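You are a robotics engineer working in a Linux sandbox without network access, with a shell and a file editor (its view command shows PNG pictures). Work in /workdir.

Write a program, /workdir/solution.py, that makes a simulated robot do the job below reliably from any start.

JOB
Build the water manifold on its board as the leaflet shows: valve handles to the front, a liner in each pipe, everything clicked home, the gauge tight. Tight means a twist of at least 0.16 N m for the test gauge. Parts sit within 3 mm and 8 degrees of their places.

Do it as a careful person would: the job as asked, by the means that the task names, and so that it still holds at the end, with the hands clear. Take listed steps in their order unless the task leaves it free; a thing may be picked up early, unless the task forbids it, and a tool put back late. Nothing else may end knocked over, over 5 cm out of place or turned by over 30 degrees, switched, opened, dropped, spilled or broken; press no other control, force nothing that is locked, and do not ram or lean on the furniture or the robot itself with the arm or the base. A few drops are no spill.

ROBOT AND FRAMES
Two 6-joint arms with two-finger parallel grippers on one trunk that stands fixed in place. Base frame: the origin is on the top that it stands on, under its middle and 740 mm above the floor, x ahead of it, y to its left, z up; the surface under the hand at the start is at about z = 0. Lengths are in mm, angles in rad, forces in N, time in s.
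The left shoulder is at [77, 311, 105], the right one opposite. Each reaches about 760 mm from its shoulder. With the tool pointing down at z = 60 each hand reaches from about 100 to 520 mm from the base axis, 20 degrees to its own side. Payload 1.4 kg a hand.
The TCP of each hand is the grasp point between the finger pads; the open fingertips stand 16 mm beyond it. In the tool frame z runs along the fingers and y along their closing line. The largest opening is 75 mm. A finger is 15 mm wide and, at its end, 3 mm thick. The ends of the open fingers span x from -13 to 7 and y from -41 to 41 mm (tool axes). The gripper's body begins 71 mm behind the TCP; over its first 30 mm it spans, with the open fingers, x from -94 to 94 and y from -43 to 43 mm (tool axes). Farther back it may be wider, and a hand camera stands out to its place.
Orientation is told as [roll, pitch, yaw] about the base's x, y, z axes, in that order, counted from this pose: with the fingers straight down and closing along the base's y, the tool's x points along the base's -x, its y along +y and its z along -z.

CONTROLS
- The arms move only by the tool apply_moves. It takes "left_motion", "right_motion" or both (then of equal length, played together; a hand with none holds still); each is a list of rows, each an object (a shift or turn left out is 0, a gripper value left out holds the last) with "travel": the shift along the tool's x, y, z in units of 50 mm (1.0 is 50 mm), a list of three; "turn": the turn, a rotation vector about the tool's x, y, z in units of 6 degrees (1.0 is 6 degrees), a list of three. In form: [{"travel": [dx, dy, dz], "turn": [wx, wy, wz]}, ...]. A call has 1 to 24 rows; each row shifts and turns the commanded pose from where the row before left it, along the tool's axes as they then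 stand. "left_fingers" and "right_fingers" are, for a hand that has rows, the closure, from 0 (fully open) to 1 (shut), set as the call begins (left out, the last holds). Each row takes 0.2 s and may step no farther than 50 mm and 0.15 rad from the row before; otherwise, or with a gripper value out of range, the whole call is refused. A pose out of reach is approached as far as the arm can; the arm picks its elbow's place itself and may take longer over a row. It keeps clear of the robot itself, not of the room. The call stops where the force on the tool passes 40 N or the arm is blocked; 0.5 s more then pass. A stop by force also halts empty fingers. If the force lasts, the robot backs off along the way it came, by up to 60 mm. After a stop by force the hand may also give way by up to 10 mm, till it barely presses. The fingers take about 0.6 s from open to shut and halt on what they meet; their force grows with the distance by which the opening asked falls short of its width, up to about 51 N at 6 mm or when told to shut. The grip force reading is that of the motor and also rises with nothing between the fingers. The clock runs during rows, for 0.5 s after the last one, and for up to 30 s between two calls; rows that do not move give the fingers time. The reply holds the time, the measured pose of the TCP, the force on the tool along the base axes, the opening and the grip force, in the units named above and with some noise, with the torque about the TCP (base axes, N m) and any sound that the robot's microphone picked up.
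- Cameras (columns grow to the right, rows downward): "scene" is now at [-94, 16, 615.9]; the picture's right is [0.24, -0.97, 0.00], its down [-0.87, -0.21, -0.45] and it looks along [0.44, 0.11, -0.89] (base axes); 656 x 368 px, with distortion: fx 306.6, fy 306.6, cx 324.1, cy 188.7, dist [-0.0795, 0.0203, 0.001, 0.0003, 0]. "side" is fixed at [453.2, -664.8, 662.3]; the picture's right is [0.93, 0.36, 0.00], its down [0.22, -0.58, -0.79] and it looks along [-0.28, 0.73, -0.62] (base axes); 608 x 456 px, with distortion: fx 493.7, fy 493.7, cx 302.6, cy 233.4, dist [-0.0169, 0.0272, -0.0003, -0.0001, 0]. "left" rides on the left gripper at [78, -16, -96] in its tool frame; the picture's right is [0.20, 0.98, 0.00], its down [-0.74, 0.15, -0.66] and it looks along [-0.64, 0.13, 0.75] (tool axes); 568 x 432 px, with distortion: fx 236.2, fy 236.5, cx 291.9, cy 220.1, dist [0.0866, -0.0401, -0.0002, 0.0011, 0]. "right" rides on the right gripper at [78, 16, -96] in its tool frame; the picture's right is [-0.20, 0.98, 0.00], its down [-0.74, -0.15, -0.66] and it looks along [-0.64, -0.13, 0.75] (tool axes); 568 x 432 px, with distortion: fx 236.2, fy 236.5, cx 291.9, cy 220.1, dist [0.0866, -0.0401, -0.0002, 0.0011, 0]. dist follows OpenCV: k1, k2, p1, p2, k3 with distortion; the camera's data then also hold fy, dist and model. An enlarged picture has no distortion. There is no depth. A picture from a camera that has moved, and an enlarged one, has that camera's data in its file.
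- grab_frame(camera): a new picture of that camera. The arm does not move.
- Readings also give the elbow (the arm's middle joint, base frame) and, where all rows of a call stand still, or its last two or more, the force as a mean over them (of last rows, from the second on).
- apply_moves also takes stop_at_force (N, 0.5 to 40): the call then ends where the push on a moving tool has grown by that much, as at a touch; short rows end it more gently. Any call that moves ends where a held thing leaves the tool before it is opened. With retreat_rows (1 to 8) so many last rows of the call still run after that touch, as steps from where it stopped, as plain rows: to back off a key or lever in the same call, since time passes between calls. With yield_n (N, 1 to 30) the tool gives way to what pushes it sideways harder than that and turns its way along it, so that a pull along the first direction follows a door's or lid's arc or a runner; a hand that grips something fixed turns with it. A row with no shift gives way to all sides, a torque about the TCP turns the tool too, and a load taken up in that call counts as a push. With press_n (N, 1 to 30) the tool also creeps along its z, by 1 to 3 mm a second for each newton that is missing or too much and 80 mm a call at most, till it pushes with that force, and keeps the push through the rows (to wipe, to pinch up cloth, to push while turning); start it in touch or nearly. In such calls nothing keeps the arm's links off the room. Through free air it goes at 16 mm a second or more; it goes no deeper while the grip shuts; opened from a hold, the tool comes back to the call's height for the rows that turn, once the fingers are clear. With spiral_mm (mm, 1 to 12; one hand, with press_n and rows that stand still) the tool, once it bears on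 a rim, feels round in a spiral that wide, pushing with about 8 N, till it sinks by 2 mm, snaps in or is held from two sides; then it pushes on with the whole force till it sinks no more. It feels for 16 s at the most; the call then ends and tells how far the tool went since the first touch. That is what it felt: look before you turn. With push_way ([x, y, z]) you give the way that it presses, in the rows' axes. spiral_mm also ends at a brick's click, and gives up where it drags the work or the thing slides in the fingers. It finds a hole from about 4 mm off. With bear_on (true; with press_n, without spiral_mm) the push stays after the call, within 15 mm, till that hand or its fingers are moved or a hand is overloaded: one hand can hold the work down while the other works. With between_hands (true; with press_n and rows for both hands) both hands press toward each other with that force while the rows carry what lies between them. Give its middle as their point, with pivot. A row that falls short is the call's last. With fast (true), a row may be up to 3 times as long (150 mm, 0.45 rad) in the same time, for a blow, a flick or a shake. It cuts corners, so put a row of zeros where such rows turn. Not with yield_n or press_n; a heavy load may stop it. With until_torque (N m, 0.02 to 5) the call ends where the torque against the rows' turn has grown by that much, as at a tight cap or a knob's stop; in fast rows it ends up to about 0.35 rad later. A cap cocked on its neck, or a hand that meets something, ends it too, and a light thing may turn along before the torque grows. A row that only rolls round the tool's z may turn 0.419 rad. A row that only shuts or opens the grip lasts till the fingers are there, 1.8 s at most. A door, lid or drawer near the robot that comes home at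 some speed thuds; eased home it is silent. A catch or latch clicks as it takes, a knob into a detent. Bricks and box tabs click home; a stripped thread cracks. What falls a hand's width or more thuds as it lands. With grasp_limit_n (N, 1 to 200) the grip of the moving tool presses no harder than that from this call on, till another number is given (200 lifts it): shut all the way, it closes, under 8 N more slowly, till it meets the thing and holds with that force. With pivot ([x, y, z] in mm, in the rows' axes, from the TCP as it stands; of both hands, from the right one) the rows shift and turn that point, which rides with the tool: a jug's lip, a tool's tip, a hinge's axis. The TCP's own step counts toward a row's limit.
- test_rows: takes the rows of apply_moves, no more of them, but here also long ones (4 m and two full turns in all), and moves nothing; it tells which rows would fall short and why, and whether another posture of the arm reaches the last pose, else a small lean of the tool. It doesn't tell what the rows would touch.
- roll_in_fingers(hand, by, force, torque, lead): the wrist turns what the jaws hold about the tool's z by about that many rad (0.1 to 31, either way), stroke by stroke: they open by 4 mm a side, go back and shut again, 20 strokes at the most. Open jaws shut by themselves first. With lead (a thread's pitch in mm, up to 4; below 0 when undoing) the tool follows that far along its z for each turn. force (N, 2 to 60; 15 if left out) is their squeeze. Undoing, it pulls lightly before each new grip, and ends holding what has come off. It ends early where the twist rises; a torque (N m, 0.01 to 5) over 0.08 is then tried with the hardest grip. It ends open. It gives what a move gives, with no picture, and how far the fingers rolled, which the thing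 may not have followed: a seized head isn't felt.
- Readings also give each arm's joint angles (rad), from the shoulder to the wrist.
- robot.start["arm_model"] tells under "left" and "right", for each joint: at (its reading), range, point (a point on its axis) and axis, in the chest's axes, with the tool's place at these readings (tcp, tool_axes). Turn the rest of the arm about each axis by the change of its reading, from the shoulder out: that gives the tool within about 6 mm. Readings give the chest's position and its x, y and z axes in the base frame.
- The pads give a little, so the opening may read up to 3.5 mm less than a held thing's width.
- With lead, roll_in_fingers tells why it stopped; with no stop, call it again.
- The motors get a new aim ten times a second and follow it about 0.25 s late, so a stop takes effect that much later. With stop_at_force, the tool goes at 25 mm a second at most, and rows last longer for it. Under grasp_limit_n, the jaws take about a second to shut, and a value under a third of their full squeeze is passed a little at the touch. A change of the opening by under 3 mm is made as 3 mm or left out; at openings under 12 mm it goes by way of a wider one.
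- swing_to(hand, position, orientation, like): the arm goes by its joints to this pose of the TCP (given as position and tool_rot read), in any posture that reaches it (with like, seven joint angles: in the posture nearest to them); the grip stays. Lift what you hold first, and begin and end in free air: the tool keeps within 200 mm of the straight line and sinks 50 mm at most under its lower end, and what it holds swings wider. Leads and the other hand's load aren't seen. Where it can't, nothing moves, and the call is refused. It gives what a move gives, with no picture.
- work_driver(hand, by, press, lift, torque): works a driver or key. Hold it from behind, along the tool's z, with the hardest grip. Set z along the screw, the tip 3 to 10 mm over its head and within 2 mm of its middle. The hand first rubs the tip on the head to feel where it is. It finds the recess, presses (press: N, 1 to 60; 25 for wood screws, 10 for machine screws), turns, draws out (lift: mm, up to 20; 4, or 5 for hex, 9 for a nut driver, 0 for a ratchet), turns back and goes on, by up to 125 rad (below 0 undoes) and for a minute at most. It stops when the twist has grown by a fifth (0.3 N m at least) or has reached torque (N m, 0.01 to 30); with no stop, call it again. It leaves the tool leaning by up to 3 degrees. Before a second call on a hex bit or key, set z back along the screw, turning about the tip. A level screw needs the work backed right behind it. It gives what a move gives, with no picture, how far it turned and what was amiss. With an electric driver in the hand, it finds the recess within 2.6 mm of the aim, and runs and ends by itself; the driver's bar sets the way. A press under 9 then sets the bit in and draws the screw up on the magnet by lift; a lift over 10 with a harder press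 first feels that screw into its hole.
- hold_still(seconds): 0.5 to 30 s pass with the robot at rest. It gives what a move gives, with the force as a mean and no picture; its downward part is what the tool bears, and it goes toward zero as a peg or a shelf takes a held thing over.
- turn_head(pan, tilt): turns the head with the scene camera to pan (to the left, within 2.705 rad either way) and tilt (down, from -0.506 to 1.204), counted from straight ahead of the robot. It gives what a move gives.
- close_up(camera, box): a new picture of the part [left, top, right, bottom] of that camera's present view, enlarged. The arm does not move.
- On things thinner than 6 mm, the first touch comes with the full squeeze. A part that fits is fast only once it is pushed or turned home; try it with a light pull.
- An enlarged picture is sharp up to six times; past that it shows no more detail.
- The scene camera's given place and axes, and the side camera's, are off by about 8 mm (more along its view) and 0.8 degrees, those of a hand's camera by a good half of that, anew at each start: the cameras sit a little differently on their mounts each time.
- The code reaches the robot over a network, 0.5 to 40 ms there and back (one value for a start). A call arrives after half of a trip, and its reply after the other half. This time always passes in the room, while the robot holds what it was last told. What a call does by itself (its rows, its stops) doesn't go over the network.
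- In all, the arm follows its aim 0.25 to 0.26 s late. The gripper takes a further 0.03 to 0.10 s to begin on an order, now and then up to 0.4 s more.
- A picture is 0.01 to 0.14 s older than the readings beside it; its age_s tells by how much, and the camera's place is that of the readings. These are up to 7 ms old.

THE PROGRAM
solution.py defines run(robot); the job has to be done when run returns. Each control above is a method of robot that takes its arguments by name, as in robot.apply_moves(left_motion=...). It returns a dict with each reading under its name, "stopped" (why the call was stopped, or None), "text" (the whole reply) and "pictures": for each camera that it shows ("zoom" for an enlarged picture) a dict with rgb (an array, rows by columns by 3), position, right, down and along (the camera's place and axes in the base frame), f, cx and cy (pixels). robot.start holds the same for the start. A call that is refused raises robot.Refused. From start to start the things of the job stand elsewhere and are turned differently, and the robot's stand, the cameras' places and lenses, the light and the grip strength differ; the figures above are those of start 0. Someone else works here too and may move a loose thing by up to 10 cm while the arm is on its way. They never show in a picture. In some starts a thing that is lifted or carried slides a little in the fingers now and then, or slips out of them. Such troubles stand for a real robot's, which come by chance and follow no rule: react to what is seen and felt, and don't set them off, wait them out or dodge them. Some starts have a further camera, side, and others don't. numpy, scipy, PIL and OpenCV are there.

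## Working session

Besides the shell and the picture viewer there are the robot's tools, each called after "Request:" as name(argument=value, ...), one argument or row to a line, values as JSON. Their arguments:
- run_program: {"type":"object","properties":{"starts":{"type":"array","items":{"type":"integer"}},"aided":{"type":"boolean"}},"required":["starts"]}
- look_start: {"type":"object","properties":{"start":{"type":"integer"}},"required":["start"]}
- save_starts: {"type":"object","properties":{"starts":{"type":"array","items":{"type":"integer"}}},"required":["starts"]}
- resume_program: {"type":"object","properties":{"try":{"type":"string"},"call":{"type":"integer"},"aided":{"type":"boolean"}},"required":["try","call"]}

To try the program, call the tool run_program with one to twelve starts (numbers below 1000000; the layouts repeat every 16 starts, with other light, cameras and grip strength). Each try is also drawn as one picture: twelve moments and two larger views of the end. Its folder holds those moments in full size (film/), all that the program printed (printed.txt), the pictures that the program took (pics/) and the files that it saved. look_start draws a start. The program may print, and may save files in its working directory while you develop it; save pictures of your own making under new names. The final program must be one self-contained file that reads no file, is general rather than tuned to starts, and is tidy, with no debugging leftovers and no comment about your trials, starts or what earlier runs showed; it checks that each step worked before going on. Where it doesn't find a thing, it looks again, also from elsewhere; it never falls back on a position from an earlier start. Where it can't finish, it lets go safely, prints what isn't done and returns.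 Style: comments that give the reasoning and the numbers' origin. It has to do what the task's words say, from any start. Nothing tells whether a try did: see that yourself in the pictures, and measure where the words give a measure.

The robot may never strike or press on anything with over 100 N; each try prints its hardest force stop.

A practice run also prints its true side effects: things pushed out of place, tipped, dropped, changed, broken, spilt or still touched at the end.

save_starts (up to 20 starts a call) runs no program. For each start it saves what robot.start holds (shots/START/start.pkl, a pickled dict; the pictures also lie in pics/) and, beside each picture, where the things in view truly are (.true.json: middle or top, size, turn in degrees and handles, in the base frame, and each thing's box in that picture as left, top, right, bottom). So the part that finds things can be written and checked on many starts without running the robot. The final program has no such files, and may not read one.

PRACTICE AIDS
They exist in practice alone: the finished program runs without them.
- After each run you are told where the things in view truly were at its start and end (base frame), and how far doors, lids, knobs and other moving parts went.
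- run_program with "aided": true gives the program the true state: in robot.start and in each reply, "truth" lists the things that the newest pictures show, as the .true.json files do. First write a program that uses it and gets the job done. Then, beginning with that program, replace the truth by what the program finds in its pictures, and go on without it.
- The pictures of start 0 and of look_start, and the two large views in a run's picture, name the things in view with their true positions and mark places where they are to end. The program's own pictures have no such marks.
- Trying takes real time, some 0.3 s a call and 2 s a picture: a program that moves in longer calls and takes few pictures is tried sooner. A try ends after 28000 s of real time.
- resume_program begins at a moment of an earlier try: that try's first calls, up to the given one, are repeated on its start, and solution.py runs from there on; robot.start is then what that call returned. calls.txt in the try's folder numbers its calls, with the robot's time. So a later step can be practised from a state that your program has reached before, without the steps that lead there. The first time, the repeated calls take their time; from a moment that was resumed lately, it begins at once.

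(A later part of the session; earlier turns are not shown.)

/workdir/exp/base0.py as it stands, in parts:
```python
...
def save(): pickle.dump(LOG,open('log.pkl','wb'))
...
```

Request:
run_program(
  starts=[200,201,202,203,204,205,206,207],
)

```text
start 200: the program ran to its end; ended at 974 s after 738 calls; force stops 0; side effects: none; picture: runs/054_start200/film.png
truly, at the start (base frame, mm): brass manifold bar middle [357.0, 99.0, 26.0], turned -102.0 degrees; pipe liner middle [285.0, -127.0, 18.0], turned -90.0 degrees; pipe liner middle [285.0, -169.0, 18.0], turned -90.0 degrees; pipe liner middle [285.0, -211.0, 18.0], turned -90.0 degrees; pipe liner middle [285.0, -253.0, 18.0], turned -90.0 degrees; saddle clamp middle [463.0, 486.0, 9.0], turned -97.0 degrees; saddle clamp middle [364.0, 399.0, 9.0], turned -102.0 degrees; test gauge middle [390.0, 565.0, 31.0], turned -90.0 degrees; red ball valve middle [269.0, 488.0, 33.0], turned -95.0 degrees; blue ball valve middle [127.0, 488.0, 33.0], turned -69.0 degrees; white ball valve middle [269.0, 378.0, 33.0], turned -75.0 degrees; orange ball valve middle [142.0, 383.0, 33.0], turned -93.0 degrees; red pipe length middle [360.0, -169.0, 48.0], turned -90.0 degrees; blue pipe length middle [360.0, -253.0, 48.0], turned -90.0 degrees; white pipe length middle [360.0, -127.0, 48.0], turned -90.0 degrees; orange pipe length middle [360.0, -211.0, 48.0], turned -90.0 degrees
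truly, at the end (base frame, mm): brass manifold bar middle [255.0, 145.0, 56.0], turned -90.0 degrees; pipe liner middle [255.0, 197.0, 182.0], turned -59.0 degrees; pipe liner middle [255.0, 141.0, 182.0], turned -84.0 degrees; pipe liner middle [255.0, 85.0, 182.0], turned -74.0 degrees; pipe liner middle [254.0, 29.0, 182.0], turned -45.0 degrees; saddle clamp middle [255.0, -18.0, 65.0], turned -90.0 degrees; saddle clamp middle [255.0, 308.0, 65.0], turned -90.0 degrees; test gauge middle [255.0, 257.0, 81.0], turned 180.0 degrees; red ball valve middle [249.0, 197.0, 94.0], turned -90.0 degrees; blue ball valve middle [249.0, 141.0, 94.0], turned -90.0 degrees; white ball valve middle [249.0, 85.0, 94.0], turned -90.0 degrees; orange ball valve middle [249.0, 29.0, 94.0], turned -90.0 degrees; red pipe length middle [255.0, 197.0, 148.0], turned -59.0 degrees; blue pipe length middle [255.0, 141.0, 148.0], turned -44.0 degrees; white pipe length middle [255.0, 85.0, 148.0], turned -60.0 degrees; orange pipe length middle [255.0, 29.0, 148.0], turned -45.0 degrees
The manifold is built.

start 201: the program ran to its end; ended at 1109 s after 820 calls; force stops 0; side effects: none; picture: runs/054_start201/film.png
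truly, at the start (base frame, mm): brass manifold bar middle [350.0, -65.0, 26.0], turned -97.0 degrees; pipe liner middle [285.0, -327.0, 18.0], turned -90.0 degrees; pipe liner middle [285.0, -369.0, 18.0], turned -90.0 degrees; pipe liner middle [285.0, -411.0, 18.0], turned -90.0 degrees; pipe liner middle [285.0, -453.0, 18.0], turned -90.0 degrees; saddle clamp middle [278.0, 261.0, 9.0], turned -107.0 degrees; saddle clamp middle [371.0, 218.0, 9.0], turned -89.0 degrees; test gauge middle [390.0, 365.0, 31.0], turned -90.0 degrees; red ball valve middle [281.0, 346.0, 33.0], turned -106.0 degrees; blue ball valve middle [210.0, 360.0, 33.0], turned -50.0 degrees; white ball valve middle [327.0, 159.0, 33.0], turned -87.0 degrees; orange ball valve middle [166.0, 263.0, 33.0], turned -62.0 degrees; red pipe length middle [360.0, -369.0, 48.0], turned -90.0 degrees; blue pipe length middle [360.0, -453.0, 48.0], turned -90.0 degrees; white pipe length middle [360.0, -327.0, 48.0], turned -90.0 degrees; orange pipe length middle [360.0, -411.0, 48.0], turned -90.0 degrees
truly, at the end (base frame, mm): brass manifold bar middle [255.0, -55.0, 56.0], turned -90.0 degrees; pipe liner middle [255.0, -3.0, 182.0], turned -27.0 degrees; pipe liner middle [255.0, -59.0, 182.0], turned -31.0 degrees; pipe liner middle [255.0, -115.0, 182.0], turned -15.0 degrees; pipe liner middle [254.0, -171.0, 182.0], turned -14.0 degrees; saddle clamp middle [255.0, 108.0, 65.0], turned -90.0 degrees; saddle clamp middle [255.0, -218.0, 65.0], turned 90.0 degrees; test gauge middle [255.0, 57.0, 81.0], turned -164.0 degrees; red ball valve middle [249.0, -3.0, 94.0], turned -91.0 degrees; blue ball valve middle [249.0, -59.0, 94.0], turned -90.0 degrees; white ball valve middle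 [249.0, -115.0, 94.0], turned -89.0 degrees; orange ball valve middle [249.0, -171.0, 94.0], turned -90.0 degrees; red pipe length middle [255.0, -3.0, 148.0], turned 45.0 degrees; blue pipe length middle [255.0, -59.0, 148.0], turned 15.0 degrees; white pipe length middle [255.0, -115.0, 148.0], turned -59.0 degrees; orange pipe length middle [255.0, -171.0, 148.0], turned -45.0 degrees
The manifold is built.

start 202: the program ran to its end; ended at 1075 s after 805 calls; force stops 0; side effects: none; picture: runs/054_start202/film.png
truly, at the start (base frame, mm): brass manifold bar middle [374.0, 152.0, 26.0], turned -103.0 degrees; pipe liner middle [285.0, -127.0, 18.0], turned -90.0 degrees; pipe liner middle [285.0, -169.0, 18.0], turned -90.0 degrees; pipe liner middle [285.0, -211.0, 18.0], turned -90.0 degrees; pipe liner middle [285.0, -253.0, 18.0], turned -90.0 degrees; saddle clamp middle [408.0, 464.0, 9.0], turned -111.0 degrees; saddle clamp middle [451.0, 386.0, 9.0], turned -68.0 degrees; test gauge middle [390.0, 565.0, 31.0], turned -90.0 degrees; red ball valve middle [172.0, 382.0, 33.0], turned -125.0 degrees; blue ball valve middle [138.0, 561.0, 33.0], turned -73.0 degrees; white ball valve middle [266.0, 406.0, 33.0], turned -70.0 degrees; orange ball valve middle [270.0, 507.0, 33.0], turned -124.0 degrees; red pipe length middle [360.0, -169.0, 48.0], turned -90.0 degrees; blue pipe length middle [360.0, -253.0, 48.0], turned -90.0 degrees; white pipe length middle [360.0, -127.0, 48.0], turned -90.0 degrees; orange pipe length middle [360.0, -211.0, 48.0], turned -90.0 degrees
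truly, at the end (base frame, mm): brass manifold bar middle [255.0, 145.0, 56.0], turned -90.0 degrees; pipe liner middle [255.0, 198.0, 182.0], turned -57.0 degrees; pipe liner middle [255.0, 142.0, 182.0], turned -74.0 degrees; pipe liner middle [255.0, 86.0, 182.0], turned -73.0 degrees; pipe liner middle [255.0, 29.0, 182.0], turned -46.0 degrees; saddle clamp middle [255.0, 308.0, 65.0], turned -90.0 degrees; saddle clamp middle [255.0, -18.0, 65.0], turned -90.0 degrees; test gauge middle [255.0, 257.0, 81.0], turned 180.0 degrees; red ball valve middle [249.0, 197.0, 94.0], turned -89.0 degrees; blue ball valve middle [249.0, 141.0, 94.0], turned -89.0 degrees; white ball valve middle [249.0, 85.0, 94.0], turned -89.0 degrees; orange ball valve middle [249.0, 29.0, 94.0], turned -90.0 degrees; red pipe length middle [255.0, 197.0, 148.0], turned -45.0 degrees; blue pipe length middle [255.0, 142.0, 148.0], turned -44.0 degrees; white pipe length middle [255.0, 85.0, 148.0], turned -59.0 degrees; orange pipe length middle [255.0, 29.0, 148.0], turned -46.0 degrees
Trying again: the fingers did not close on the second clamp.
The manifold is built.

start 203: the program ran to its end; ended at 1038 s after 766 calls; force stops 0; side effects: none; picture: runs/054_start203/film.png
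truly, at the start (base frame, mm): brass manifold bar middle [360.0, 89.0, 26.0], turned -93.0 degrees; pipe liner middle [285.0, -127.0, 18.0], turned -90.0 degrees; pipe liner middle [285.0, -169.0, 18.0], turned -90.0 degrees; pipe liner middle [285.0, -211.0, 18.0], turned -90.0 degrees; pipe liner middle [285.0, -253.0, 18.0], turned -90.0 degrees; saddle clamp middle [402.0, 483.0, 9.0], turned -73.0 degrees; saddle clamp middle [449.0, 382.0, 9.0], turned -60.0 degrees; test gauge middle [390.0, 565.0, 31.0], turned -90.0 degrees; red ball valve middle [211.0, 382.0, 33.0], turned -113.0 degrees; blue ball valve middle [193.0, 556.0, 33.0], turned -104.0 degrees; white ball valve middle [366.0, 347.0, 33.0], turned -80.0 degrees; orange ball valve middle [256.0, 451.0, 33.0], turned -78.0 degrees; red pipe length middle [360.0, -169.0, 48.0], turned -90.0 degrees; blue pipe length middle [360.0, -253.0, 48.0], turned -90.0 degrees; white pipe length middle [360.0, -127.0, 48.0], turned -90.0 degrees; orange pipe length middle [360.0, -211.0, 48.0], turned -90.0 degrees
truly, at the end (base frame, mm): brass manifold bar middle [255.0, 145.0, 56.0], turned -90.0 degrees; pipe liner middle [255.0, 197.0, 182.0], turned -61.0 degrees; pipe liner middle [254.0, 141.0, 182.0], turned -74.0 degrees; pipe liner middle [255.0, 85.0, 182.0], turned -72.0 degrees; pipe liner middle [254.0, 29.0, 182.0], turned -46.0 degrees; saddle clamp middle [255.0, 308.0, 65.0], turned -90.0 degrees; saddle clamp middle [255.0, -18.0, 65.0], turned -90.0 degrees; test gauge middle [255.0, 257.0, 81.0], turned 180.0 degrees; red ball valve middle [249.0, 197.0, 94.0], turned -91.0 degrees; blue ball valve middle [249.0, 141.0, 94.0], turned -90.0 degrees; white ball valve middle [249.0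, 85.0, 94.0], turned -89.0 degrees; orange ball valve middle [249.0, 29.0, 94.0], turned -89.0 degrees; red pipe length middle [255.0, 197.0, 148.0], turned -60.0 degrees; blue pipe length middle [255.0, 141.0, 148.0], turned -44.0 degrees; white pipe length middle [254.0, 85.0, 148.0], turned -60.0 degrees; orange pipe length middle [254.0, 29.0, 148.0], turned -45.0 degrees
Trying again: the left arm was stopped.
Trying again: the left arm was stopped.
The manifold is built.

start 204: the program ran to its end; ended at 1060 s after 805 calls; force stops 0; side effects: none; picture: runs/054_start204/film.png
truly, at the start (base frame, mm): brass manifold bar middle [386.0, 179.0, 26.0], turned -86.0 degrees; pipe liner middle [285.0, -127.0, 18.0], turned -90.0 degrees; pipe liner middle [285.0, -169.0, 18.0], turned -90.0 degrees; pipe liner middle [285.0, -211.0, 18.0], turned -90.0 degrees; pipe liner middle [285.0, -253.0, 18.0], turned -90.0 degrees; saddle clamp middle [264.0, 443.0, 9.0], turned -81.0 degrees; saddle clamp middle [380.0, 391.0, 9.0], turned -79.0 degrees; test gauge middle [390.0, 565.0, 31.0], turned -90.0 degrees; red ball valve middle [317.0, 542.0, 33.0], turned -87.0 degrees; blue ball valve middle [155.0, 575.0, 33.0], turned -97.0 degrees; white ball valve middle [283.0, 371.0, 33.0], turned -102.0 degrees; orange ball valve middle [138.0, 343.0, 33.0], turned -66.0 degrees; red pipe length middle [360.0, -169.0, 48.0], turned -90.0 degrees; blue pipe length middle [360.0, -253.0, 48.0], turned -90.0 degrees; white pipe length middle [360.0, -127.0, 48.0], turned -90.0 degrees; orange pipe length middle [360.0, -211.0, 48.0], turned -90.0 degrees
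truly, at the end (base frame, mm): brass manifold bar middle [255.0, 145.0, 56.0], turned -90.0 degrees; pipe liner middle [255.0, 197.0, 182.0], turned -61.0 degrees; pipe liner middle [255.0, 141.0, 182.0], turned -59.0 degrees; pipe liner middle [255.0, 85.0, 182.0], turned -85.0 degrees; pipe liner middle [255.0, 29.0, 182.0], turned -45.0 degrees; saddle clamp middle [255.0, 308.0, 65.0], turned -91.0 degrees; saddle clamp middle [255.0, -18.0, 65.0], turned -90.0 degrees; test gauge middle [255.0, 257.0, 81.0], turned -90.0 degrees; red ball valve middle [249.0, 197.0, 94.0], turned -90.0 degrees; blue ball valve middle [249.0, 141.0, 94.0], turned -90.0 degrees; white ball valve middle [249.0, 85.0, 94.0], turned -90.0 degrees; orange ball valve middle [249.0, 29.0, 94.0], turned -90.0 degrees; red pipe length middle [255.0, 197.0, 148.0], turned -44.0 degrees; blue pipe length middle [255.0, 141.0, 148.0], turned -46.0 degrees; white pipe length middle [255.0, 85.0, 148.0], turned -60.0 degrees; orange pipe length middle [255.0, 29.0, 148.0], turned -45.0 degrees
The manifold is built.

start 205: the program ran to its end; ended at 1065 s after 805 calls; force stops 0; side effects: none; picture: runs/054_start205/film.png
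truly, at the start (base frame, mm): brass manifold bar middle [398.0, 96.0, 26.0], turned -94.0 degrees; pipe liner middle [285.0, -127.0, 18.0], turned -90.0 degrees; pipe liner middle [285.0, -169.0, 18.0], turned -90.0 degrees; pipe liner middle [285.0, -211.0, 18.0], turned -90.0 degrees; pipe liner middle [285.0, -253.0, 18.0], turned -90.0 degrees; saddle clamp middle [242.0, 529.0, 9.0], turned -79.0 degrees; saddle clamp middle [365.0, 454.0, 9.0], turned -69.0 degrees; test gauge middle [390.0, 565.0, 31.0], turned -90.0 degrees; red ball valve middle [310.0, 529.0, 33.0], turned -78.0 degrees; blue ball valve middle [195.0, 419.0, 33.0], turned -122.0 degrees; white ball valve middle [371.0, 347.0, 33.0], turned -77.0 degrees; orange ball valve middle [289.0, 401.0, 33.0], turned -117.0 degrees; red pipe length middle [360.0, -169.0, 48.0], turned -90.0 degrees; blue pipe length middle [360.0, -253.0, 48.0], turned -90.0 degrees; white pipe length middle [360.0, -127.0, 48.0], turned -90.0 degrees; orange pipe length middle [360.0, -211.0, 48.0], turned -90.0 degrees
truly, at the end (base frame, mm): brass manifold bar middle [255.0, 145.0, 56.0], turned -90.0 degrees; pipe liner middle [255.0, 197.0, 182.0], turned -59.0 degrees; pipe liner middle [255.0, 141.0, 182.0], turned -74.0 degrees; pipe liner middle [255.0, 85.0, 182.0], turned -74.0 degrees; pipe liner middle [256.0, 29.0, 182.0], turned -45.0 degrees; saddle clamp middle [255.0, 308.0, 65.0], turned -90.0 degrees; saddle clamp middle [255.0, -18.0, 65.0], turned -90.0 degrees; test gauge middle [255.0, 257.0, 81.0], turned -180.0 degrees; red ball valve middle [249.0, 197.0, 94.0], turned -89.0 degrees; blue ball valve middle [249.0, 141.0, 94.0], turned -89.0 degrees; white ball valve middle [249.0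, 85.0, 94.0], turned -90.0 degrees; orange ball valve middle [249.0, 29.0, 94.0], turned -90.0 degrees; red pipe length middle [255.0, 197.0, 148.0], turned -58.0 degrees; blue pipe length middle [255.0, 141.0, 148.0], turned -44.0 degrees; white pipe length middle [255.0, 85.0, 148.0], turned -60.0 degrees; orange pipe length middle [255.0, 29.0, 148.0], turned -45.0 degrees
The manifold is built.

start 206: the program ran to its end; ended at 1225 s after 980 calls; force stops 0; side effects: none; picture: runs/054_start206/film.png
truly, at the start (base frame, mm): brass manifold bar middle [377.0, -140.0, 26.0], turned -91.0 degrees; pipe liner middle [285.0, -427.0, 18.0], turned -90.0 degrees; pipe liner middle [285.0, -469.0, 18.0], turned -90.0 degrees; pipe liner middle [284.0, -511.0, 18.0], turned -89.0 degrees; pipe liner middle [285.0, -553.0, 18.0], turned -90.0 degrees; saddle clamp middle [271.0, 228.0, 9.0], turned -109.0 degrees; saddle clamp middle [286.0, 165.0, 9.0], turned -81.0 degrees; test gauge middle [390.0, 265.0, 31.0], turned -90.0 degrees; red ball valve middle [168.0, 90.0, 33.0], turned -72.0 degrees; blue ball valve middle [235.0, 295.0, 33.0], turned -68.0 degrees; white ball valve middle [168.0, 16.0, 33.0], turned -100.0 degrees; orange ball valve middle [294.0, 66.0, 33.0], turned -97.0 degrees; red pipe length middle [360.0, -469.0, 48.0], turned -90.0 degrees; blue pipe length middle [360.0, -553.0, 48.0], turned -90.0 degrees; white pipe length middle [360.0, -427.0, 48.0], turned -90.0 degrees; orange pipe length middle [360.0, -511.0, 48.0], turned -90.0 degrees
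truly, at the end (base frame, mm): brass manifold bar middle [255.0, -155.0, 56.0], turned -90.0 degrees; pipe liner middle [255.0, -102.0, 182.0], turned -13.0 degrees; pipe liner middle [255.0, -159.0, 182.0], turned -28.0 degrees; pipe liner middle [255.0, -215.0, 182.0], turned -11.0 degrees; pipe liner middle [255.0, -271.0, 182.0], turned -73.0 degrees; saddle clamp middle [255.0, 8.0, 65.0], turned -90.0 degrees; saddle clamp middle [255.0, -318.0, 65.0], turned 90.0 degrees; test gauge middle [255.0, -43.0, 81.0], turned -46.0 degrees; red ball valve middle [249.0, -103.0, 94.0], turned -90.0 degrees; blue ball valve middle [249.0, -159.0, 94.0], turned -90.0 degrees; white ball valve middle [249.0, -215.0, 94.0], turned -89.0 degrees; orange ball valve middle [249.0, -271.0, 94.0], turned -89.0 degrees; red pipe length middle [255.0, -103.0, 148.0], turned 46.0 degrees; blue pipe length middle [255.0, -159.0, 148.0], turned 1.0 degrees; white pipe length middle [255.0, -215.0, 148.0], turned -60.0 degrees; orange pipe length middle [255.0, -271.0, 148.0], turned -43.0 degrees
Trying again: the right arm was stopped.
The manifold is built.

start 207: the program ran to its end; ended at 1079 s after 828 calls; force stops 0; side effects: none; picture: runs/054_start207/film.png
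truly, at the start (base frame, mm): brass manifold bar middle [368.0, -61.0, 26.0], turned -82.0 degrees; pipe liner middle [285.0, -327.0, 18.0], turned -90.0 degrees; pipe liner middle [285.0, -369.0, 18.0], turned -90.0 degrees; pipe liner middle [285.0, -411.0, 18.0], turned -90.0 degrees; pipe liner middle [285.0, -453.0, 18.0], turned -90.0 degrees; saddle clamp middle [441.0, 279.0, 9.0], turned -90.0 degrees; saddle clamp middle [376.0, 217.0, 9.0], turned -106.0 degrees; test gauge middle [390.0, 365.0, 31.0], turned -90.0 degrees; red ball valve middle [271.0, 307.0, 33.0], turned -69.0 degrees; blue ball valve middle [131.0, 240.0, 33.0], turned -65.0 degrees; white ball valve middle [323.0, 160.0, 33.0], turned -82.0 degrees; orange ball valve middle [143.0, 296.0, 33.0], turned -67.0 degrees; red pipe length middle [360.0, -369.0, 48.0], turned -90.0 degrees; blue pipe length middle [360.0, -453.0, 48.0], turned -90.0 degrees; white pipe length middle [360.0, -327.0, 48.0], turned -90.0 degrees; orange pipe length middle [360.0, -411.0, 48.0], turned -90.0 degrees
truly, at the end (base frame, mm): brass manifold bar middle [255.0, -55.0, 56.0], turned -90.0 degrees; pipe liner middle [255.0, -116.0, 182.0], turned -14.0 degrees; pipe liner middle [255.0, -171.0, 182.0], turned -31.0 degrees; saddle clamp middle [255.0, 108.0, 65.0], turned -90.0 degrees; saddle clamp middle [255.0, -218.0, 65.0], turned 90.0 degrees; test gauge middle [255.0, 57.0, 81.0], turned -165.0 degrees; red ball valve middle [249.0, -3.0, 94.0], turned -90.0 degrees; blue ball valve middle [249.0, -59.0, 94.0], turned -90.0 degrees; white ball valve middle [249.0, -115.0, 94.0], turned -90.0 degrees; orange ball valve middle [249.0, -172.0, 94.0], turned -89.0 degrees; red pipe length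 middle [255.0, -3.0, 148.0], turned 60.0 degrees; blue pipe length middle [255.0, -59.0, 148.0], turned 46.0 degrees; white pipe length middle [255.0, -115.0, 148.0], turned -45.0 degrees; orange pipe length middle [255.0, -171.0, 148.0], turned -44.0 degrees; red test cap middle [255.0, -3.0, 185.0], turned 12.0 degrees; blue test cap middle [255.0, -60.0, 185.0], turned -85.0 degrees
The manifold is built.
```

```bash
cd /workdir; export OMP_NUM_THREADS=1; cat dev/ends.py; ls runs/054_start207/film runs/054_start207/pics | tr '\n' ' ' | sed 's/[0-9]*_[a-z]*\.json //g' | cut -c1-1500; python3 dev/ends.py 054_start{200,201,202,203,204,205,206,207}
```

```text
# ends.py RUN_startN ...: the last moment of each try, side by side
import sys,glob
from PIL import Image, ImageDraw
S=sys.argv[1:]; W,H=640,360
sheet=Image.new('RGB',(2*W,H*((len(S)+1)//2)))
for i,s in enumerate(S):
    im=Image.open(sorted(glob.glob(f'/workdir/runs/{s}/film/*'))[-1]).convert('RGB'); w,h=im.size
    im=im.crop((w*.2,h*.2,w*.85,h*.85)).resize((W,H),Image.LANCZOS)
    ImageDraw.Draw(im).text((5,5),s,fill='red'); sheet.paste(im,(i%2*W,i//2*H))
sheet.save('/workdir/tmp_a.png')
runs/054_start207/film: 00_0s.png 01_51s.png 02_87s.png 03_138s.png 04_198s.png 05_273s.png 06_342s.png 07_473s.png 08_648s.png 09_801s.png 10_939s.png 11_1079s.png  runs/054_start207/pics: 000_left.png 000_right.png 000_scene.png 000_side.png 007_scene.png 009_scene.png 010_zoom.png 011_zoom.png 012_zoom.png 013_zoom.png 014_zoom.png 015_zoom.png 019_right.png 026_right.png 035_right.png 037_right.png 040_right.png 052_right.png 061_right.png 068_left.png 076_left.png 079_left.png 082_left.png 086_left.png 091_left.png 100_left.png 114_left.png 117_left.png 125_left.png 127_left.png 147_right.png 155_right.png 157_right.png 160_right.png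 169_right.png 182_right.png 188_left.png 196_left.png 198_left.png 201_left.png 207_left.png 281_left.png 283_left.png 291_left.png 293_left.png 297_left.png 303_left.png 315_left.png 317_left.png 324_left.png 327_left.png 340_left.png 347_left.png 350_left.png 352_left.png 359_left.png 371_left.png 373_left.png 381_left.png 383_left.png 386_left.png 394_left.png 408_left.png 410_left.png 417_left.png 419_left.png 439_right.png 446_right.png 448_right.png 450_right.png 454_right.png 465_right.png 468_right.png 475_zoom.png 477_right.png 480_zoom.png 481_zoom.png 485_zoom.png 498_zoom.png 501_right.png 508_zoom.png 510_right.png 513_zoom.png 514_zoom.png 520_zoom.png 533_zoom.png 536_right.png 543_zoom.png 545_right.png 547_zoom.png 548_zoom.png 552_zoom.png 567_zoom.png 569_right.png 577_zoom.png 579_right.png 582_zoom.png 583_zoom.png 589_z
```

View /workdir/tmp_a.png

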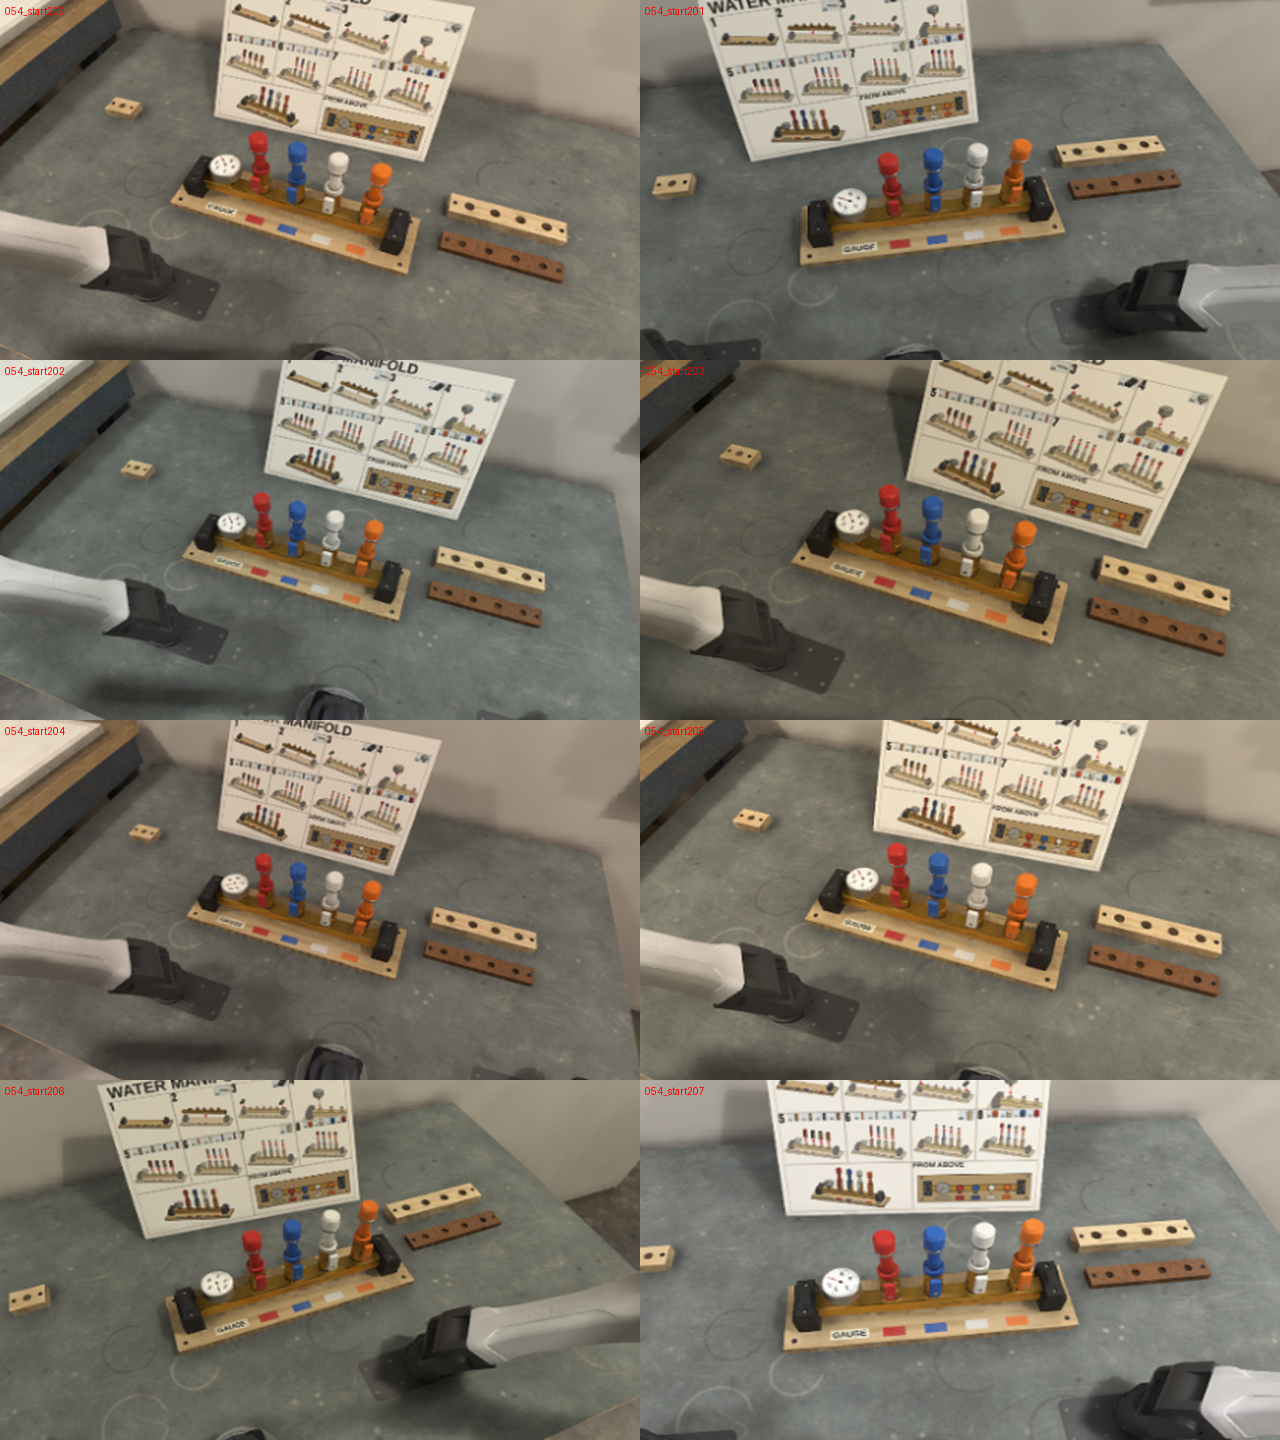

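```bash
cd /workdir; export OMP_NUM_THREADS=1; python3 - <<'E'
import glob,cv2,numpy as np
F=[f for f in sorted(glob.glob('runs/054_start207/pics/*_zoom.png')) if 680<=int(f.split('/')[-1][:3])<=745]
F=F[:10]; ims=[]
for f in F:
    m=cv2.resize(cv2.imread(f),(240,180),interpolation=cv2.INTER_AREA); cv2.putText(m,f.split('/')[-1][:3],(4,18),0,.6,(0,255,255),2); ims.append(m)
ims+=[0*ims[0]]*(10-len(ims)); cv2.imwrite('tmp_a.png',np.vstack([np.hstack(ims[:5]),np.hstack(ims[5:])]))
E
```

```text
(no output)
```

View /workdir/tmp_a.png

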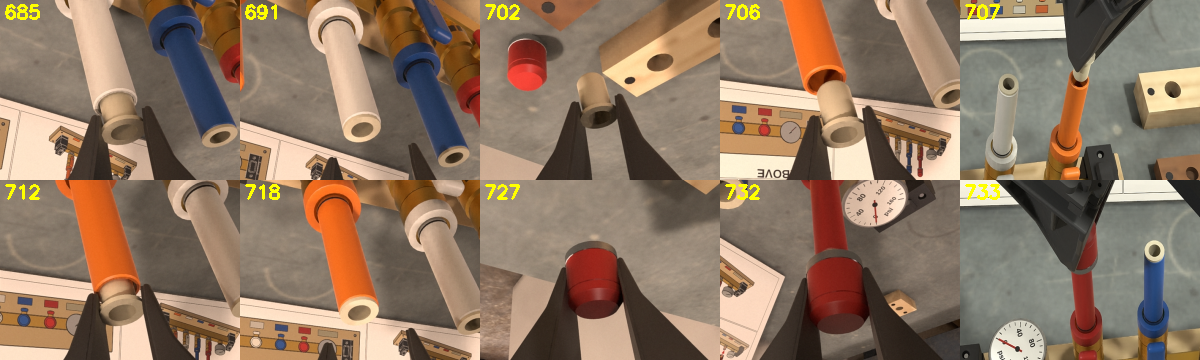

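Request:
run_program(
  starts=[208,209,210,211,212,213,214,215],
)

```text
start 208: the program ran to its end; ended at 993 s after 772 calls; force stops 0; side effects: none; picture: runs/055_start208/film.png
truly, at the start (base frame, mm): brass manifold bar middle [364.0, 159.0, 26.0], turned -93.0 degrees; pipe liner middle [285.0, -127.0, 18.0], turned -90.0 degrees; pipe liner middle [285.0, -169.0, 18.0], turned -90.0 degrees; pipe liner middle [285.0, -211.0, 18.0], turned -90.0 degrees; pipe liner middle [285.0, -253.0, 18.0], turned -90.0 degrees; saddle clamp middle [401.0, 497.0, 9.0], turned -92.0 degrees; saddle clamp middle [385.0, 432.0, 9.0], turned -81.0 degrees; test gauge middle [390.0, 565.0, 31.0], turned -90.0 degrees; red ball valve middle [264.0, 380.0, 33.0], turned -116.0 degrees; blue ball valve middle [109.0, 454.0, 33.0], turned -70.0 degrees; white ball valve middle [277.0, 471.0, 33.0], turned -81.0 degrees; orange ball valve middle [161.0, 371.0, 33.0], turned -114.0 degrees; red pipe length middle [360.0, -169.0, 48.0], turned -90.0 degrees; blue pipe length middle [360.0, -253.0, 48.0], turned -90.0 degrees; white pipe length middle [360.0, -127.0, 48.0], turned -90.0 degrees; orange pipe length middle [360.0, -211.0, 48.0], turned -90.0 degrees
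truly, at the end (base frame, mm): brass manifold bar middle [255.0, 145.0, 56.0], turned -90.0 degrees; pipe liner middle [255.0, 197.0, 182.0], turned -126.0 degrees; pipe liner middle [255.0, 142.0, 182.0], turned -78.0 degrees; pipe liner middle [255.0, 86.0, 182.0], turned -61.0 degrees; pipe liner middle [254.0, 30.0, 182.0], turned -46.0 degrees; saddle clamp middle [255.0, 308.0, 65.0], turned -90.0 degrees; saddle clamp middle [255.0, -18.0, 65.0], turned -90.0 degrees; test gauge middle [255.0, 257.0, 81.0], turned 179.0 degrees; red ball valve middle [249.0, 197.0, 94.0], turned -90.0 degrees; blue ball valve middle [249.0, 142.0, 94.0], turned -91.0 degrees; white ball valve middle [249.0, 85.0, 94.0], turned -89.0 degrees; orange ball valve middle [249.0, 29.0, 94.0], turned -90.0 degrees; red pipe length middle [255.0, 197.0, 148.0], turned -44.0 degrees; blue pipe length middle [255.0, 141.0, 148.0], turned -45.0 degrees; white pipe length middle [255.0, 85.0, 148.0], turned -60.0 degrees; orange pipe length middle [255.0, 30.0, 148.0], turned -45.0 degrees
The manifold is built.

start 209: the program ran to its end; ended at 1061 s after 831 calls; force stops 1, the hardest at 42 N; side effects: none; picture: runs/055_start209/film.png
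truly, at the start (base frame, mm): brass manifold bar middle [374.0, 98.0, 26.0], turned -106.0 degrees; pipe liner middle [285.0, -127.0, 18.0], turned -90.0 degrees; pipe liner middle [286.0, -169.0, 18.0], turned -85.0 degrees; pipe liner middle [285.0, -211.0, 18.0], turned -90.0 degrees; pipe liner middle [285.0, -254.0, 18.0], turned -80.0 degrees; saddle clamp middle [400.0, 493.0, 9.0], turned -60.0 degrees; saddle clamp middle [385.0, 385.0, 9.0], turned -62.0 degrees; test gauge middle [390.0, 565.0, 31.0], turned -90.0 degrees; red ball valve middle [293.0, 539.0, 33.0], turned -118.0 degrees; blue ball valve middle [210.0, 585.0, 33.0], turned -87.0 degrees; white ball valve middle [254.0, 422.0, 33.0], turned -113.0 degrees; orange ball valve middle [183.0, 507.0, 33.0], turned -75.0 degrees; red pipe length middle [360.0, -169.0, 48.0], turned -90.0 degrees; blue pipe length middle [360.0, -253.0, 48.0], turned -90.0 degrees; white pipe length middle [360.0, -127.0, 48.0], turned -90.0 degrees; orange pipe length middle [360.0, -211.0, 48.0], turned -90.0 degrees
truly, at the end (base frame, mm): brass manifold bar middle [255.0, 145.0, 56.0], turned -90.0 degrees; pipe liner middle [255.0, 197.0, 182.0], turned -86.0 degrees; pipe liner middle [254.0, 86.0, 182.0], turned -44.0 degrees; pipe liner middle [255.0, 29.0, 182.0], turned -43.0 degrees; saddle clamp middle [255.0, -18.0, 65.0], turned -90.0 degrees; saddle clamp middle [255.0, 308.0, 65.0], turned -90.0 degrees; test gauge middle [255.0, 257.0, 81.0], turned -178.0 degrees; red ball valve middle [249.0, 197.0, 94.0], turned -90.0 degrees; blue ball valve middle [249.0, 141.0, 94.0], turned -90.0 degrees; white ball valve middle [249.0, 85.0, 94.0], turned -90.0 degrees; orange ball valve middle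 [249.0, 29.0, 94.0], turned -90.0 degrees; red pipe length middle [255.0, 197.0, 148.0], turned -41.0 degrees; blue pipe length middle [255.0, 141.0, 148.0], turned -45.0 degrees; white pipe length middle [254.0, 85.0, 148.0], turned -60.0 degrees; orange pipe length middle [255.0, 29.0, 148.0], turned -45.0 degrees; red test cap middle [255.0, 197.0, 185.0], turned -72.0 degrees
Trying again: the left arm was stopped.
Trying again: the left arm was stopped.
Trying again: the left arm was stopped.
The manifold is built.

start 210: the program ran to its end; ended at 1812 s after 1542 calls; force stops 0; side effects: none; picture: runs/055_start210/film.png
truly, at the start (base frame, mm): brass manifold bar middle [354.0, 253.0, 26.0], turned -79.0 degrees; pipe liner middle [285.0, -77.0, 18.0], turned -90.0 degrees; pipe liner middle [285.0, -119.0, 18.0], turned -90.0 degrees; pipe liner middle [285.0, -161.0, 18.0], turned -90.0 degrees; pipe liner middle [285.0, -203.0, 18.0], turned -90.0 degrees; saddle clamp middle [266.0, 497.0, 9.0], turned -100.0 degrees; saddle clamp middle [372.0, 489.0, 9.0], turned -55.0 degrees; test gauge middle [390.0, 615.0, 31.0], turned -90.0 degrees; red ball valve middle [301.0, 551.0, 33.0], turned -70.0 degrees; blue ball valve middle [151.0, 536.0, 33.0], turned -126.0 degrees; white ball valve middle [192.0, 432.0, 33.0], turned -115.0 degrees; orange ball valve middle [121.0, 447.0, 33.0], turned -128.0 degrees; red pipe length middle [360.0, -119.0, 48.0], turned -90.0 degrees; blue pipe length middle [360.0, -203.0, 48.0], turned -90.0 degrees; white pipe length middle [360.0, -77.0, 48.0], turned -90.0 degrees; orange pipe length middle [360.0, -161.0, 48.0], turned -90.0 degrees
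truly, at the end (base frame, mm): brass manifold bar middle [255.0, 195.0, 56.0], turned -90.0 degrees; pipe liner middle [255.0, 247.0, 182.0], turned -46.0 degrees; pipe liner middle [255.0, 190.0, 182.0], turned -60.0 degrees; pipe liner middle [255.0, 135.0, 182.0], turned -73.0 degrees; pipe liner middle [254.0, 79.0, 182.0], turned -74.0 degrees; saddle clamp middle [255.0, 358.0, 65.0], turned -90.0 degrees; saddle clamp middle [255.0, 32.0, 65.0], turned -90.0 degrees; test gauge middle [255.0, 307.0, 81.0], turned 152.0 degrees; red ball valve middle [249.0, 247.0, 94.0], turned -90.0 degrees; blue ball valve middle [249.0, 190.0, 94.0], turned -90.0 degrees; white ball valve middle [249.0, 134.0, 94.0], turned -89.0 degrees; orange ball valve middle [249.0, 78.0, 94.0], turned -90.0 degrees; red pipe length middle [255.0, 247.0, 148.0], turned -44.0 degrees; blue pipe length middle [255.0, 191.0, 148.0], turned -48.0 degrees; white pipe length middle [255.0, 135.0, 148.0], turned -89.0 degrees; orange pipe length middle [255.0, 79.0, 148.0], turned -61.0 degrees
Trying again: the bar does not enter its seat.
Trying again: the bar does not enter its seat.
Trying again: the bar does not enter its seat.
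Trying again: the bar does not enter its seat.
Trying again: the gauge does not enter its seat.
Trying again: the gauge does not enter its seat.
The manifold is built.

start 211: the program ran to its end; ended at 1035 s after 775 calls; force stops 0; side effects: none; picture: runs/055_start211/film.png
truly, at the start (base frame, mm): brass manifold bar middle [385.0, 190.0, 26.0], turned -99.0 degrees; pipe liner middle [285.0, -127.0, 18.0], turned -90.0 degrees; pipe liner middle [285.0, -169.0, 18.0], turned -90.0 degrees; pipe liner middle [285.0, -211.0, 18.0], turned -90.0 degrees; pipe liner middle [285.0, -253.0, 18.0], turned -90.0 degrees; saddle clamp middle [406.0, 471.0, 9.0], turned -104.0 degrees; saddle clamp middle [425.0, 405.0, 9.0], turned -65.0 degrees; test gauge middle [390.0, 565.0, 31.0], turned -90.0 degrees; red ball valve middle [175.0, 423.0, 33.0], turned -70.0 degrees; blue ball valve middle [241.0, 544.0, 33.0], turned -58.0 degrees; white ball valve middle [267.0, 380.0, 33.0], turned -74.0 degrees; orange ball valve middle [286.0, 439.0, 33.0], turned -98.0 degrees; red pipe length middle [360.0, -169.0, 48.0], turned -90.0 degrees; blue pipe length middle [360.0, -253.0, 48.0], turned -90.0 degrees; white pipe length middle [360.0, -127.0, 48.0], turned -90.0 degrees; orange pipe length middle [360.0, -211.0, 48.0], turned -90.0 degrees
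truly, at the end (base frame, mm): brass manifold bar middle [255.0, 145.0, 56.0], turned -90.0 degrees; pipe liner middle [255.0, 197.0, 182.0], turned -60.0 degrees; pipe liner middle [255.0, 141.0, 182.0], turned -79.0 degrees; pipe liner middle [255.0, 85.0, 182.0], turned -64.0 degrees; pipe liner middle [255.0, 29.0, 182.0], turned -45.0 degrees; saddle clamp middle [255.0, 308.0, 65.0], turned -90.0 degrees; saddle clamp middle [255.0, -18.0, 65.0], turned -90.0 degrees; test gauge middle [255.0, 257.0, 81.0], turned 165.0 degrees; red ball valve middle [249.0, 197.0, 94.0], turned -90.0 degrees; blue ball valve middle [249.0, 141.0, 94.0], turned -90.0 degrees; white ball valve middle [249.0, 85.0, 94.0], turned -91.0 degrees; orange ball valve middle [249.0, 29.0, 94.0], turned -89.0 degrees; red pipe length middle [255.0, 197.0, 148.0], turned -60.0 degrees; blue pipe length middle [255.0, 141.0, 148.0], turned -46.0 degrees; white pipe length middle [255.0, 85.0, 148.0], turned -61.0 degrees; orange pipe length middle [255.0, 29.0, 148.0], turned -45.0 degrees
The manifold is built.

start 212: the program ran to its end; ended at 951 s after 723 calls; force stops 0; side effects: none; picture: runs/055_start212/film.png
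truly, at the start (base frame, mm): brass manifold bar middle [403.0, 156.0, 26.0], turned -87.0 degrees; pipe liner middle [285.0, -127.0, 18.0], turned -90.0 degrees; pipe liner middle [285.0, -169.0, 18.0], turned -90.0 degrees; pipe liner middle [285.0, -211.0, 18.0], turned -90.0 degrees; pipe liner middle [285.0, -253.0, 18.0], turned -90.0 degrees; saddle clamp middle [261.0, 538.0, 9.0], turned -82.0 degrees; saddle clamp middle [313.0, 466.0, 9.0], turned -77.0 degrees; test gauge middle [390.0, 565.0, 31.0], turned -90.0 degrees; red ball valve middle [231.0, 417.0, 33.0], turned -111.0 degrees; blue ball valve middle [129.0, 567.0, 33.0], turned -81.0 degrees; white ball valve middle [293.0, 371.0, 33.0], turned -112.0 degrees; orange ball valve middle [134.0, 489.0, 33.0], turned -110.0 degrees; red pipe length middle [360.0, -169.0, 48.0], turned -90.0 degrees; blue pipe length middle [360.0, -253.0, 48.0], turned -90.0 degrees; white pipe length middle [360.0, -127.0, 48.0], turned -90.0 degrees; orange pipe length middle [360.0, -211.0, 48.0], turned -90.0 degrees
truly, at the end (base frame, mm): brass manifold bar middle [255.0, 145.0, 56.0], turned -90.0 degrees; pipe liner middle [255.0, 197.0, 182.0], turned -59.0 degrees; pipe liner middle [255.0, 141.0, 182.0], turned -71.0 degrees; pipe liner middle [254.0, 86.0, 182.0], turned -75.0 degrees; pipe liner middle [255.0, 29.0, 182.0], turned -44.0 degrees; saddle clamp middle [255.0, 308.0, 65.0], turned -90.0 degrees; saddle clamp middle [255.0, -18.0, 65.0], turned -90.0 degrees; test gauge middle [255.0, 257.0, 81.0], turned 180.0 degrees; red ball valve middle [249.0, 197.0, 94.0], turned -90.0 degrees; blue ball valve middle [249.0, 141.0, 94.0], turned -90.0 degrees; white ball valve middle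 [249.0, 86.0, 94.0], turned -90.0 degrees; orange ball valve middle [249.0, 29.0, 94.0], turned -90.0 degrees; red pipe length middle [255.0, 197.0, 148.0], turned -59.0 degrees; blue pipe length middle [255.0, 141.0, 148.0], turned -45.0 degrees; white pipe length middle [254.0, 86.0, 148.0], turned -60.0 degrees; orange pipe length middle [255.0, 29.0, 148.0], turned -45.0 degrees
The manifold is built.

start 213: the program ran to its end; ended at 1021 s after 786 calls; force stops 0; side effects: none; picture: runs/055_start213/film.png
truly, at the start (base frame, mm): brass manifold bar middle [384.0, 190.0, 26.0], turned -98.0 degrees; pipe liner middle [285.0, -127.0, 18.0], turned -90.0 degrees; pipe liner middle [285.0, -169.0, 18.0], turned -90.0 degrees; pipe liner middle [285.0, -211.0, 18.0], turned -90.0 degrees; pipe liner middle [285.0, -253.0, 18.0], turned -90.0 degrees; saddle clamp middle [282.0, 461.0, 9.0], turned -63.0 degrees; saddle clamp middle [415.0, 403.0, 9.0], turned -103.0 degrees; test gauge middle [390.0, 565.0, 31.0], turned -90.0 degrees; red ball valve middle [306.0, 546.0, 33.0], turned -82.0 degrees; blue ball valve middle [225.0, 592.0, 33.0], turned -60.0 degrees; white ball valve middle [229.0, 362.0, 33.0], turned -90.0 degrees; orange ball valve middle [147.0, 418.0, 33.0], turned -56.0 degrees; red pipe length middle [360.0, -169.0, 48.0], turned -90.0 degrees; blue pipe length middle [360.0, -253.0, 48.0], turned -90.0 degrees; white pipe length middle [360.0, -127.0, 48.0], turned -90.0 degrees; orange pipe length middle [360.0, -211.0, 48.0], turned -90.0 degrees
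truly, at the end (base frame, mm): brass manifold bar middle [255.0, 145.0, 56.0], turned -90.0 degrees; pipe liner middle [255.0, 197.0, 182.0], turned -57.0 degrees; pipe liner middle [255.0, 141.0, 182.0], turned -55.0 degrees; pipe liner middle [255.0, 85.0, 182.0], turned -88.0 degrees; pipe liner middle [255.0, 29.0, 182.0], turned -44.0 degrees; saddle clamp middle [255.0, -18.0, 65.0], turned -90.0 degrees; saddle clamp middle [255.0, 308.0, 65.0], turned -90.0 degrees; test gauge middle [255.0, 257.0, 81.0], turned -180.0 degrees; red ball valve middle [249.0, 197.0, 94.0], turned -90.0 degrees; blue ball valve middle [249.0, 141.0, 94.0], turned -90.0 degrees; white ball valve middle [249.0, 85.0, 94.0], turned -90.0 degrees; orange ball valve middle [249.0, 29.0, 94.0], turned -90.0 degrees; red pipe length middle [255.0, 197.0, 148.0], turned -46.0 degrees; blue pipe length middle [255.0, 141.0, 148.0], turned -45.0 degrees; white pipe length middle [255.0, 85.0, 148.0], turned -60.0 degrees; orange pipe length middle [255.0, 29.0, 148.0], turned -45.0 degrees
The manifold is built.

start 214: the program ran to its end; ended at 1141 s after 883 calls; force stops 0; side effects: none; picture: runs/055_start214/film.png
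truly, at the start (base frame, mm): brass manifold bar middle [362.0, 85.0, 26.0], turned -101.0 degrees; pipe liner middle [285.0, -127.0, 18.0], turned -90.0 degrees; pipe liner middle [285.0, -169.0, 18.0], turned -90.0 degrees; pipe liner middle [285.0, -211.0, 18.0], turned -90.0 degrees; pipe liner middle [285.0, -253.0, 18.0], turned -90.0 degrees; saddle clamp middle [384.0, 486.0, 9.0], turned -100.0 degrees; saddle clamp middle [252.0, 378.0, 9.0], turned -114.0 degrees; test gauge middle [390.0, 565.0, 31.0], turned -90.0 degrees; red ball valve middle [181.0, 402.0, 33.0], turned -92.0 degrees; blue ball valve middle [257.0, 526.0, 33.0], turned -121.0 degrees; white ball valve middle [387.0, 354.0, 33.0], turned -69.0 degrees; orange ball valve middle [174.0, 501.0, 33.0], turned -93.0 degrees; red pipe length middle [360.0, -169.0, 48.0], turned -90.0 degrees; blue pipe length middle [360.0, -253.0, 48.0], turned -90.0 degrees; white pipe length middle [360.0, -127.0, 48.0], turned -90.0 degrees; orange pipe length middle [360.0, -211.0, 48.0], turned -90.0 degrees
truly, at the end (base frame, mm): brass manifold bar middle [255.0, 145.0, 56.0], turned -90.0 degrees; pipe liner middle [255.0, 197.0, 182.0], turned -104.0 degrees; pipe liner middle [254.0, 141.0, 182.0], turned -75.0 degrees; pipe liner middle [255.0, 85.0, 182.0], turned -81.0 degrees; pipe liner middle [254.0, 29.0, 182.0], turned -45.0 degrees; saddle clamp middle [255.0, 308.0, 65.0], turned -90.0 degrees; saddle clamp middle [255.0, -18.0, 65.0], turned -90.0 degrees; test gauge middle [255.0, 257.0, 81.0], turned -166.0 degrees; red ball valve middle [249.0, 197.0, 94.0], turned -90.0 degrees; blue ball valve middle [249.0, 141.0, 94.0], turned -90.0 degrees; white ball valve middle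 [249.0, 85.0, 94.0], turned -90.0 degrees; orange ball valve middle [249.0, 29.0, 94.0], turned -89.0 degrees; red pipe length middle [255.0, 197.0, 148.0], turned -46.0 degrees; blue pipe length middle [255.0, 141.0, 148.0], turned -45.0 degrees; white pipe length middle [255.0, 85.0, 148.0], turned -60.0 degrees; orange pipe length middle [255.0, 29.0, 148.0], turned -45.0 degrees
Trying again: the left arm was stopped.
Trying again: the left arm was stopped.
The manifold is built.

start 215: the program ran to its end; ended at 1008 s after 769 calls; force stops 0; side effects: none; picture: runs/055_start215/film.png
truly, at the start (base frame, mm): brass manifold bar middle [386.0, 138.0, 26.0], turned -81.0 degrees; pipe liner middle [285.0, -127.0, 18.0], turned -90.0 degrees; pipe liner middle [285.0, -169.0, 18.0], turned -90.0 degrees; pipe liner middle [285.0, -211.0, 18.0], turned -90.0 degrees; pipe liner middle [285.0, -253.0, 18.0], turned -90.0 degrees; saddle clamp middle [412.0, 468.0, 9.0], turned -78.0 degrees; saddle clamp middle [315.0, 444.0, 9.0], turned -66.0 degrees; test gauge middle [390.0, 565.0, 31.0], turned -90.0 degrees; red ball valve middle [307.0, 523.0, 33.0], turned -102.0 degrees; blue ball valve middle [181.0, 568.0, 33.0], turned -100.0 degrees; white ball valve middle [374.0, 363.0, 33.0], turned -99.0 degrees; orange ball valve middle [187.0, 430.0, 33.0], turned -103.0 degrees; red pipe length middle [360.0, -169.0, 48.0], turned -90.0 degrees; blue pipe length middle [360.0, -253.0, 48.0], turned -90.0 degrees; white pipe length middle [360.0, -127.0, 48.0], turned -90.0 degrees; orange pipe length middle [360.0, -211.0, 48.0], turned -90.0 degrees
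truly, at the end (base frame, mm): brass manifold bar middle [255.0, 145.0, 56.0], turned -90.0 degrees; pipe liner middle [255.0, 197.0, 182.0], turned -60.0 degrees; pipe liner middle [255.0, 141.0, 182.0], turned -77.0 degrees; pipe liner middle [255.0, 84.0, 182.0], turned -76.0 degrees; pipe liner middle [255.0, 29.0, 182.0], turned -45.0 degrees; saddle clamp middle [255.0, 308.0, 65.0], turned -90.0 degrees; saddle clamp middle [255.0, -18.0, 65.0], turned -90.0 degrees; test gauge middle [255.0, 257.0, 81.0], turned 165.0 degrees; red ball valve middle [249.0, 197.0, 94.0], turned -90.0 degrees; blue ball valve middle [249.0, 141.0, 94.0], turned -90.0 degrees; white ball valve middle [249.0, 85.0, 94.0], turned -89.0 degrees; orange ball valve middle [249.0, 29.0, 94.0], turned -90.0 degrees; red pipe length middle [255.0, 197.0, 148.0], turned -59.0 degrees; blue pipe length middle [255.0, 141.0, 148.0], turned -45.0 degrees; white pipe length middle [255.0, 84.0, 148.0], turned -60.0 degrees; orange pipe length middle [255.0, 29.0, 148.0], turned -45.0 degrees
Trying again: the left arm was stopped.
The manifold is built.
```

```bash
cd /workdir; export OMP_NUM_THREADS=1; python3 dev/ends.py 055_start{208,209,210,211,212,213,214,215}; python3 -c "
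from PIL import Image
im=Image.open('/workdir/tmp_a.png'); im.resize((960,1080),Image.LANCZOS).save('/workdir/tmp_a.png')"; cmp solution.py clean_054.py && echo same
```

```text
same
```

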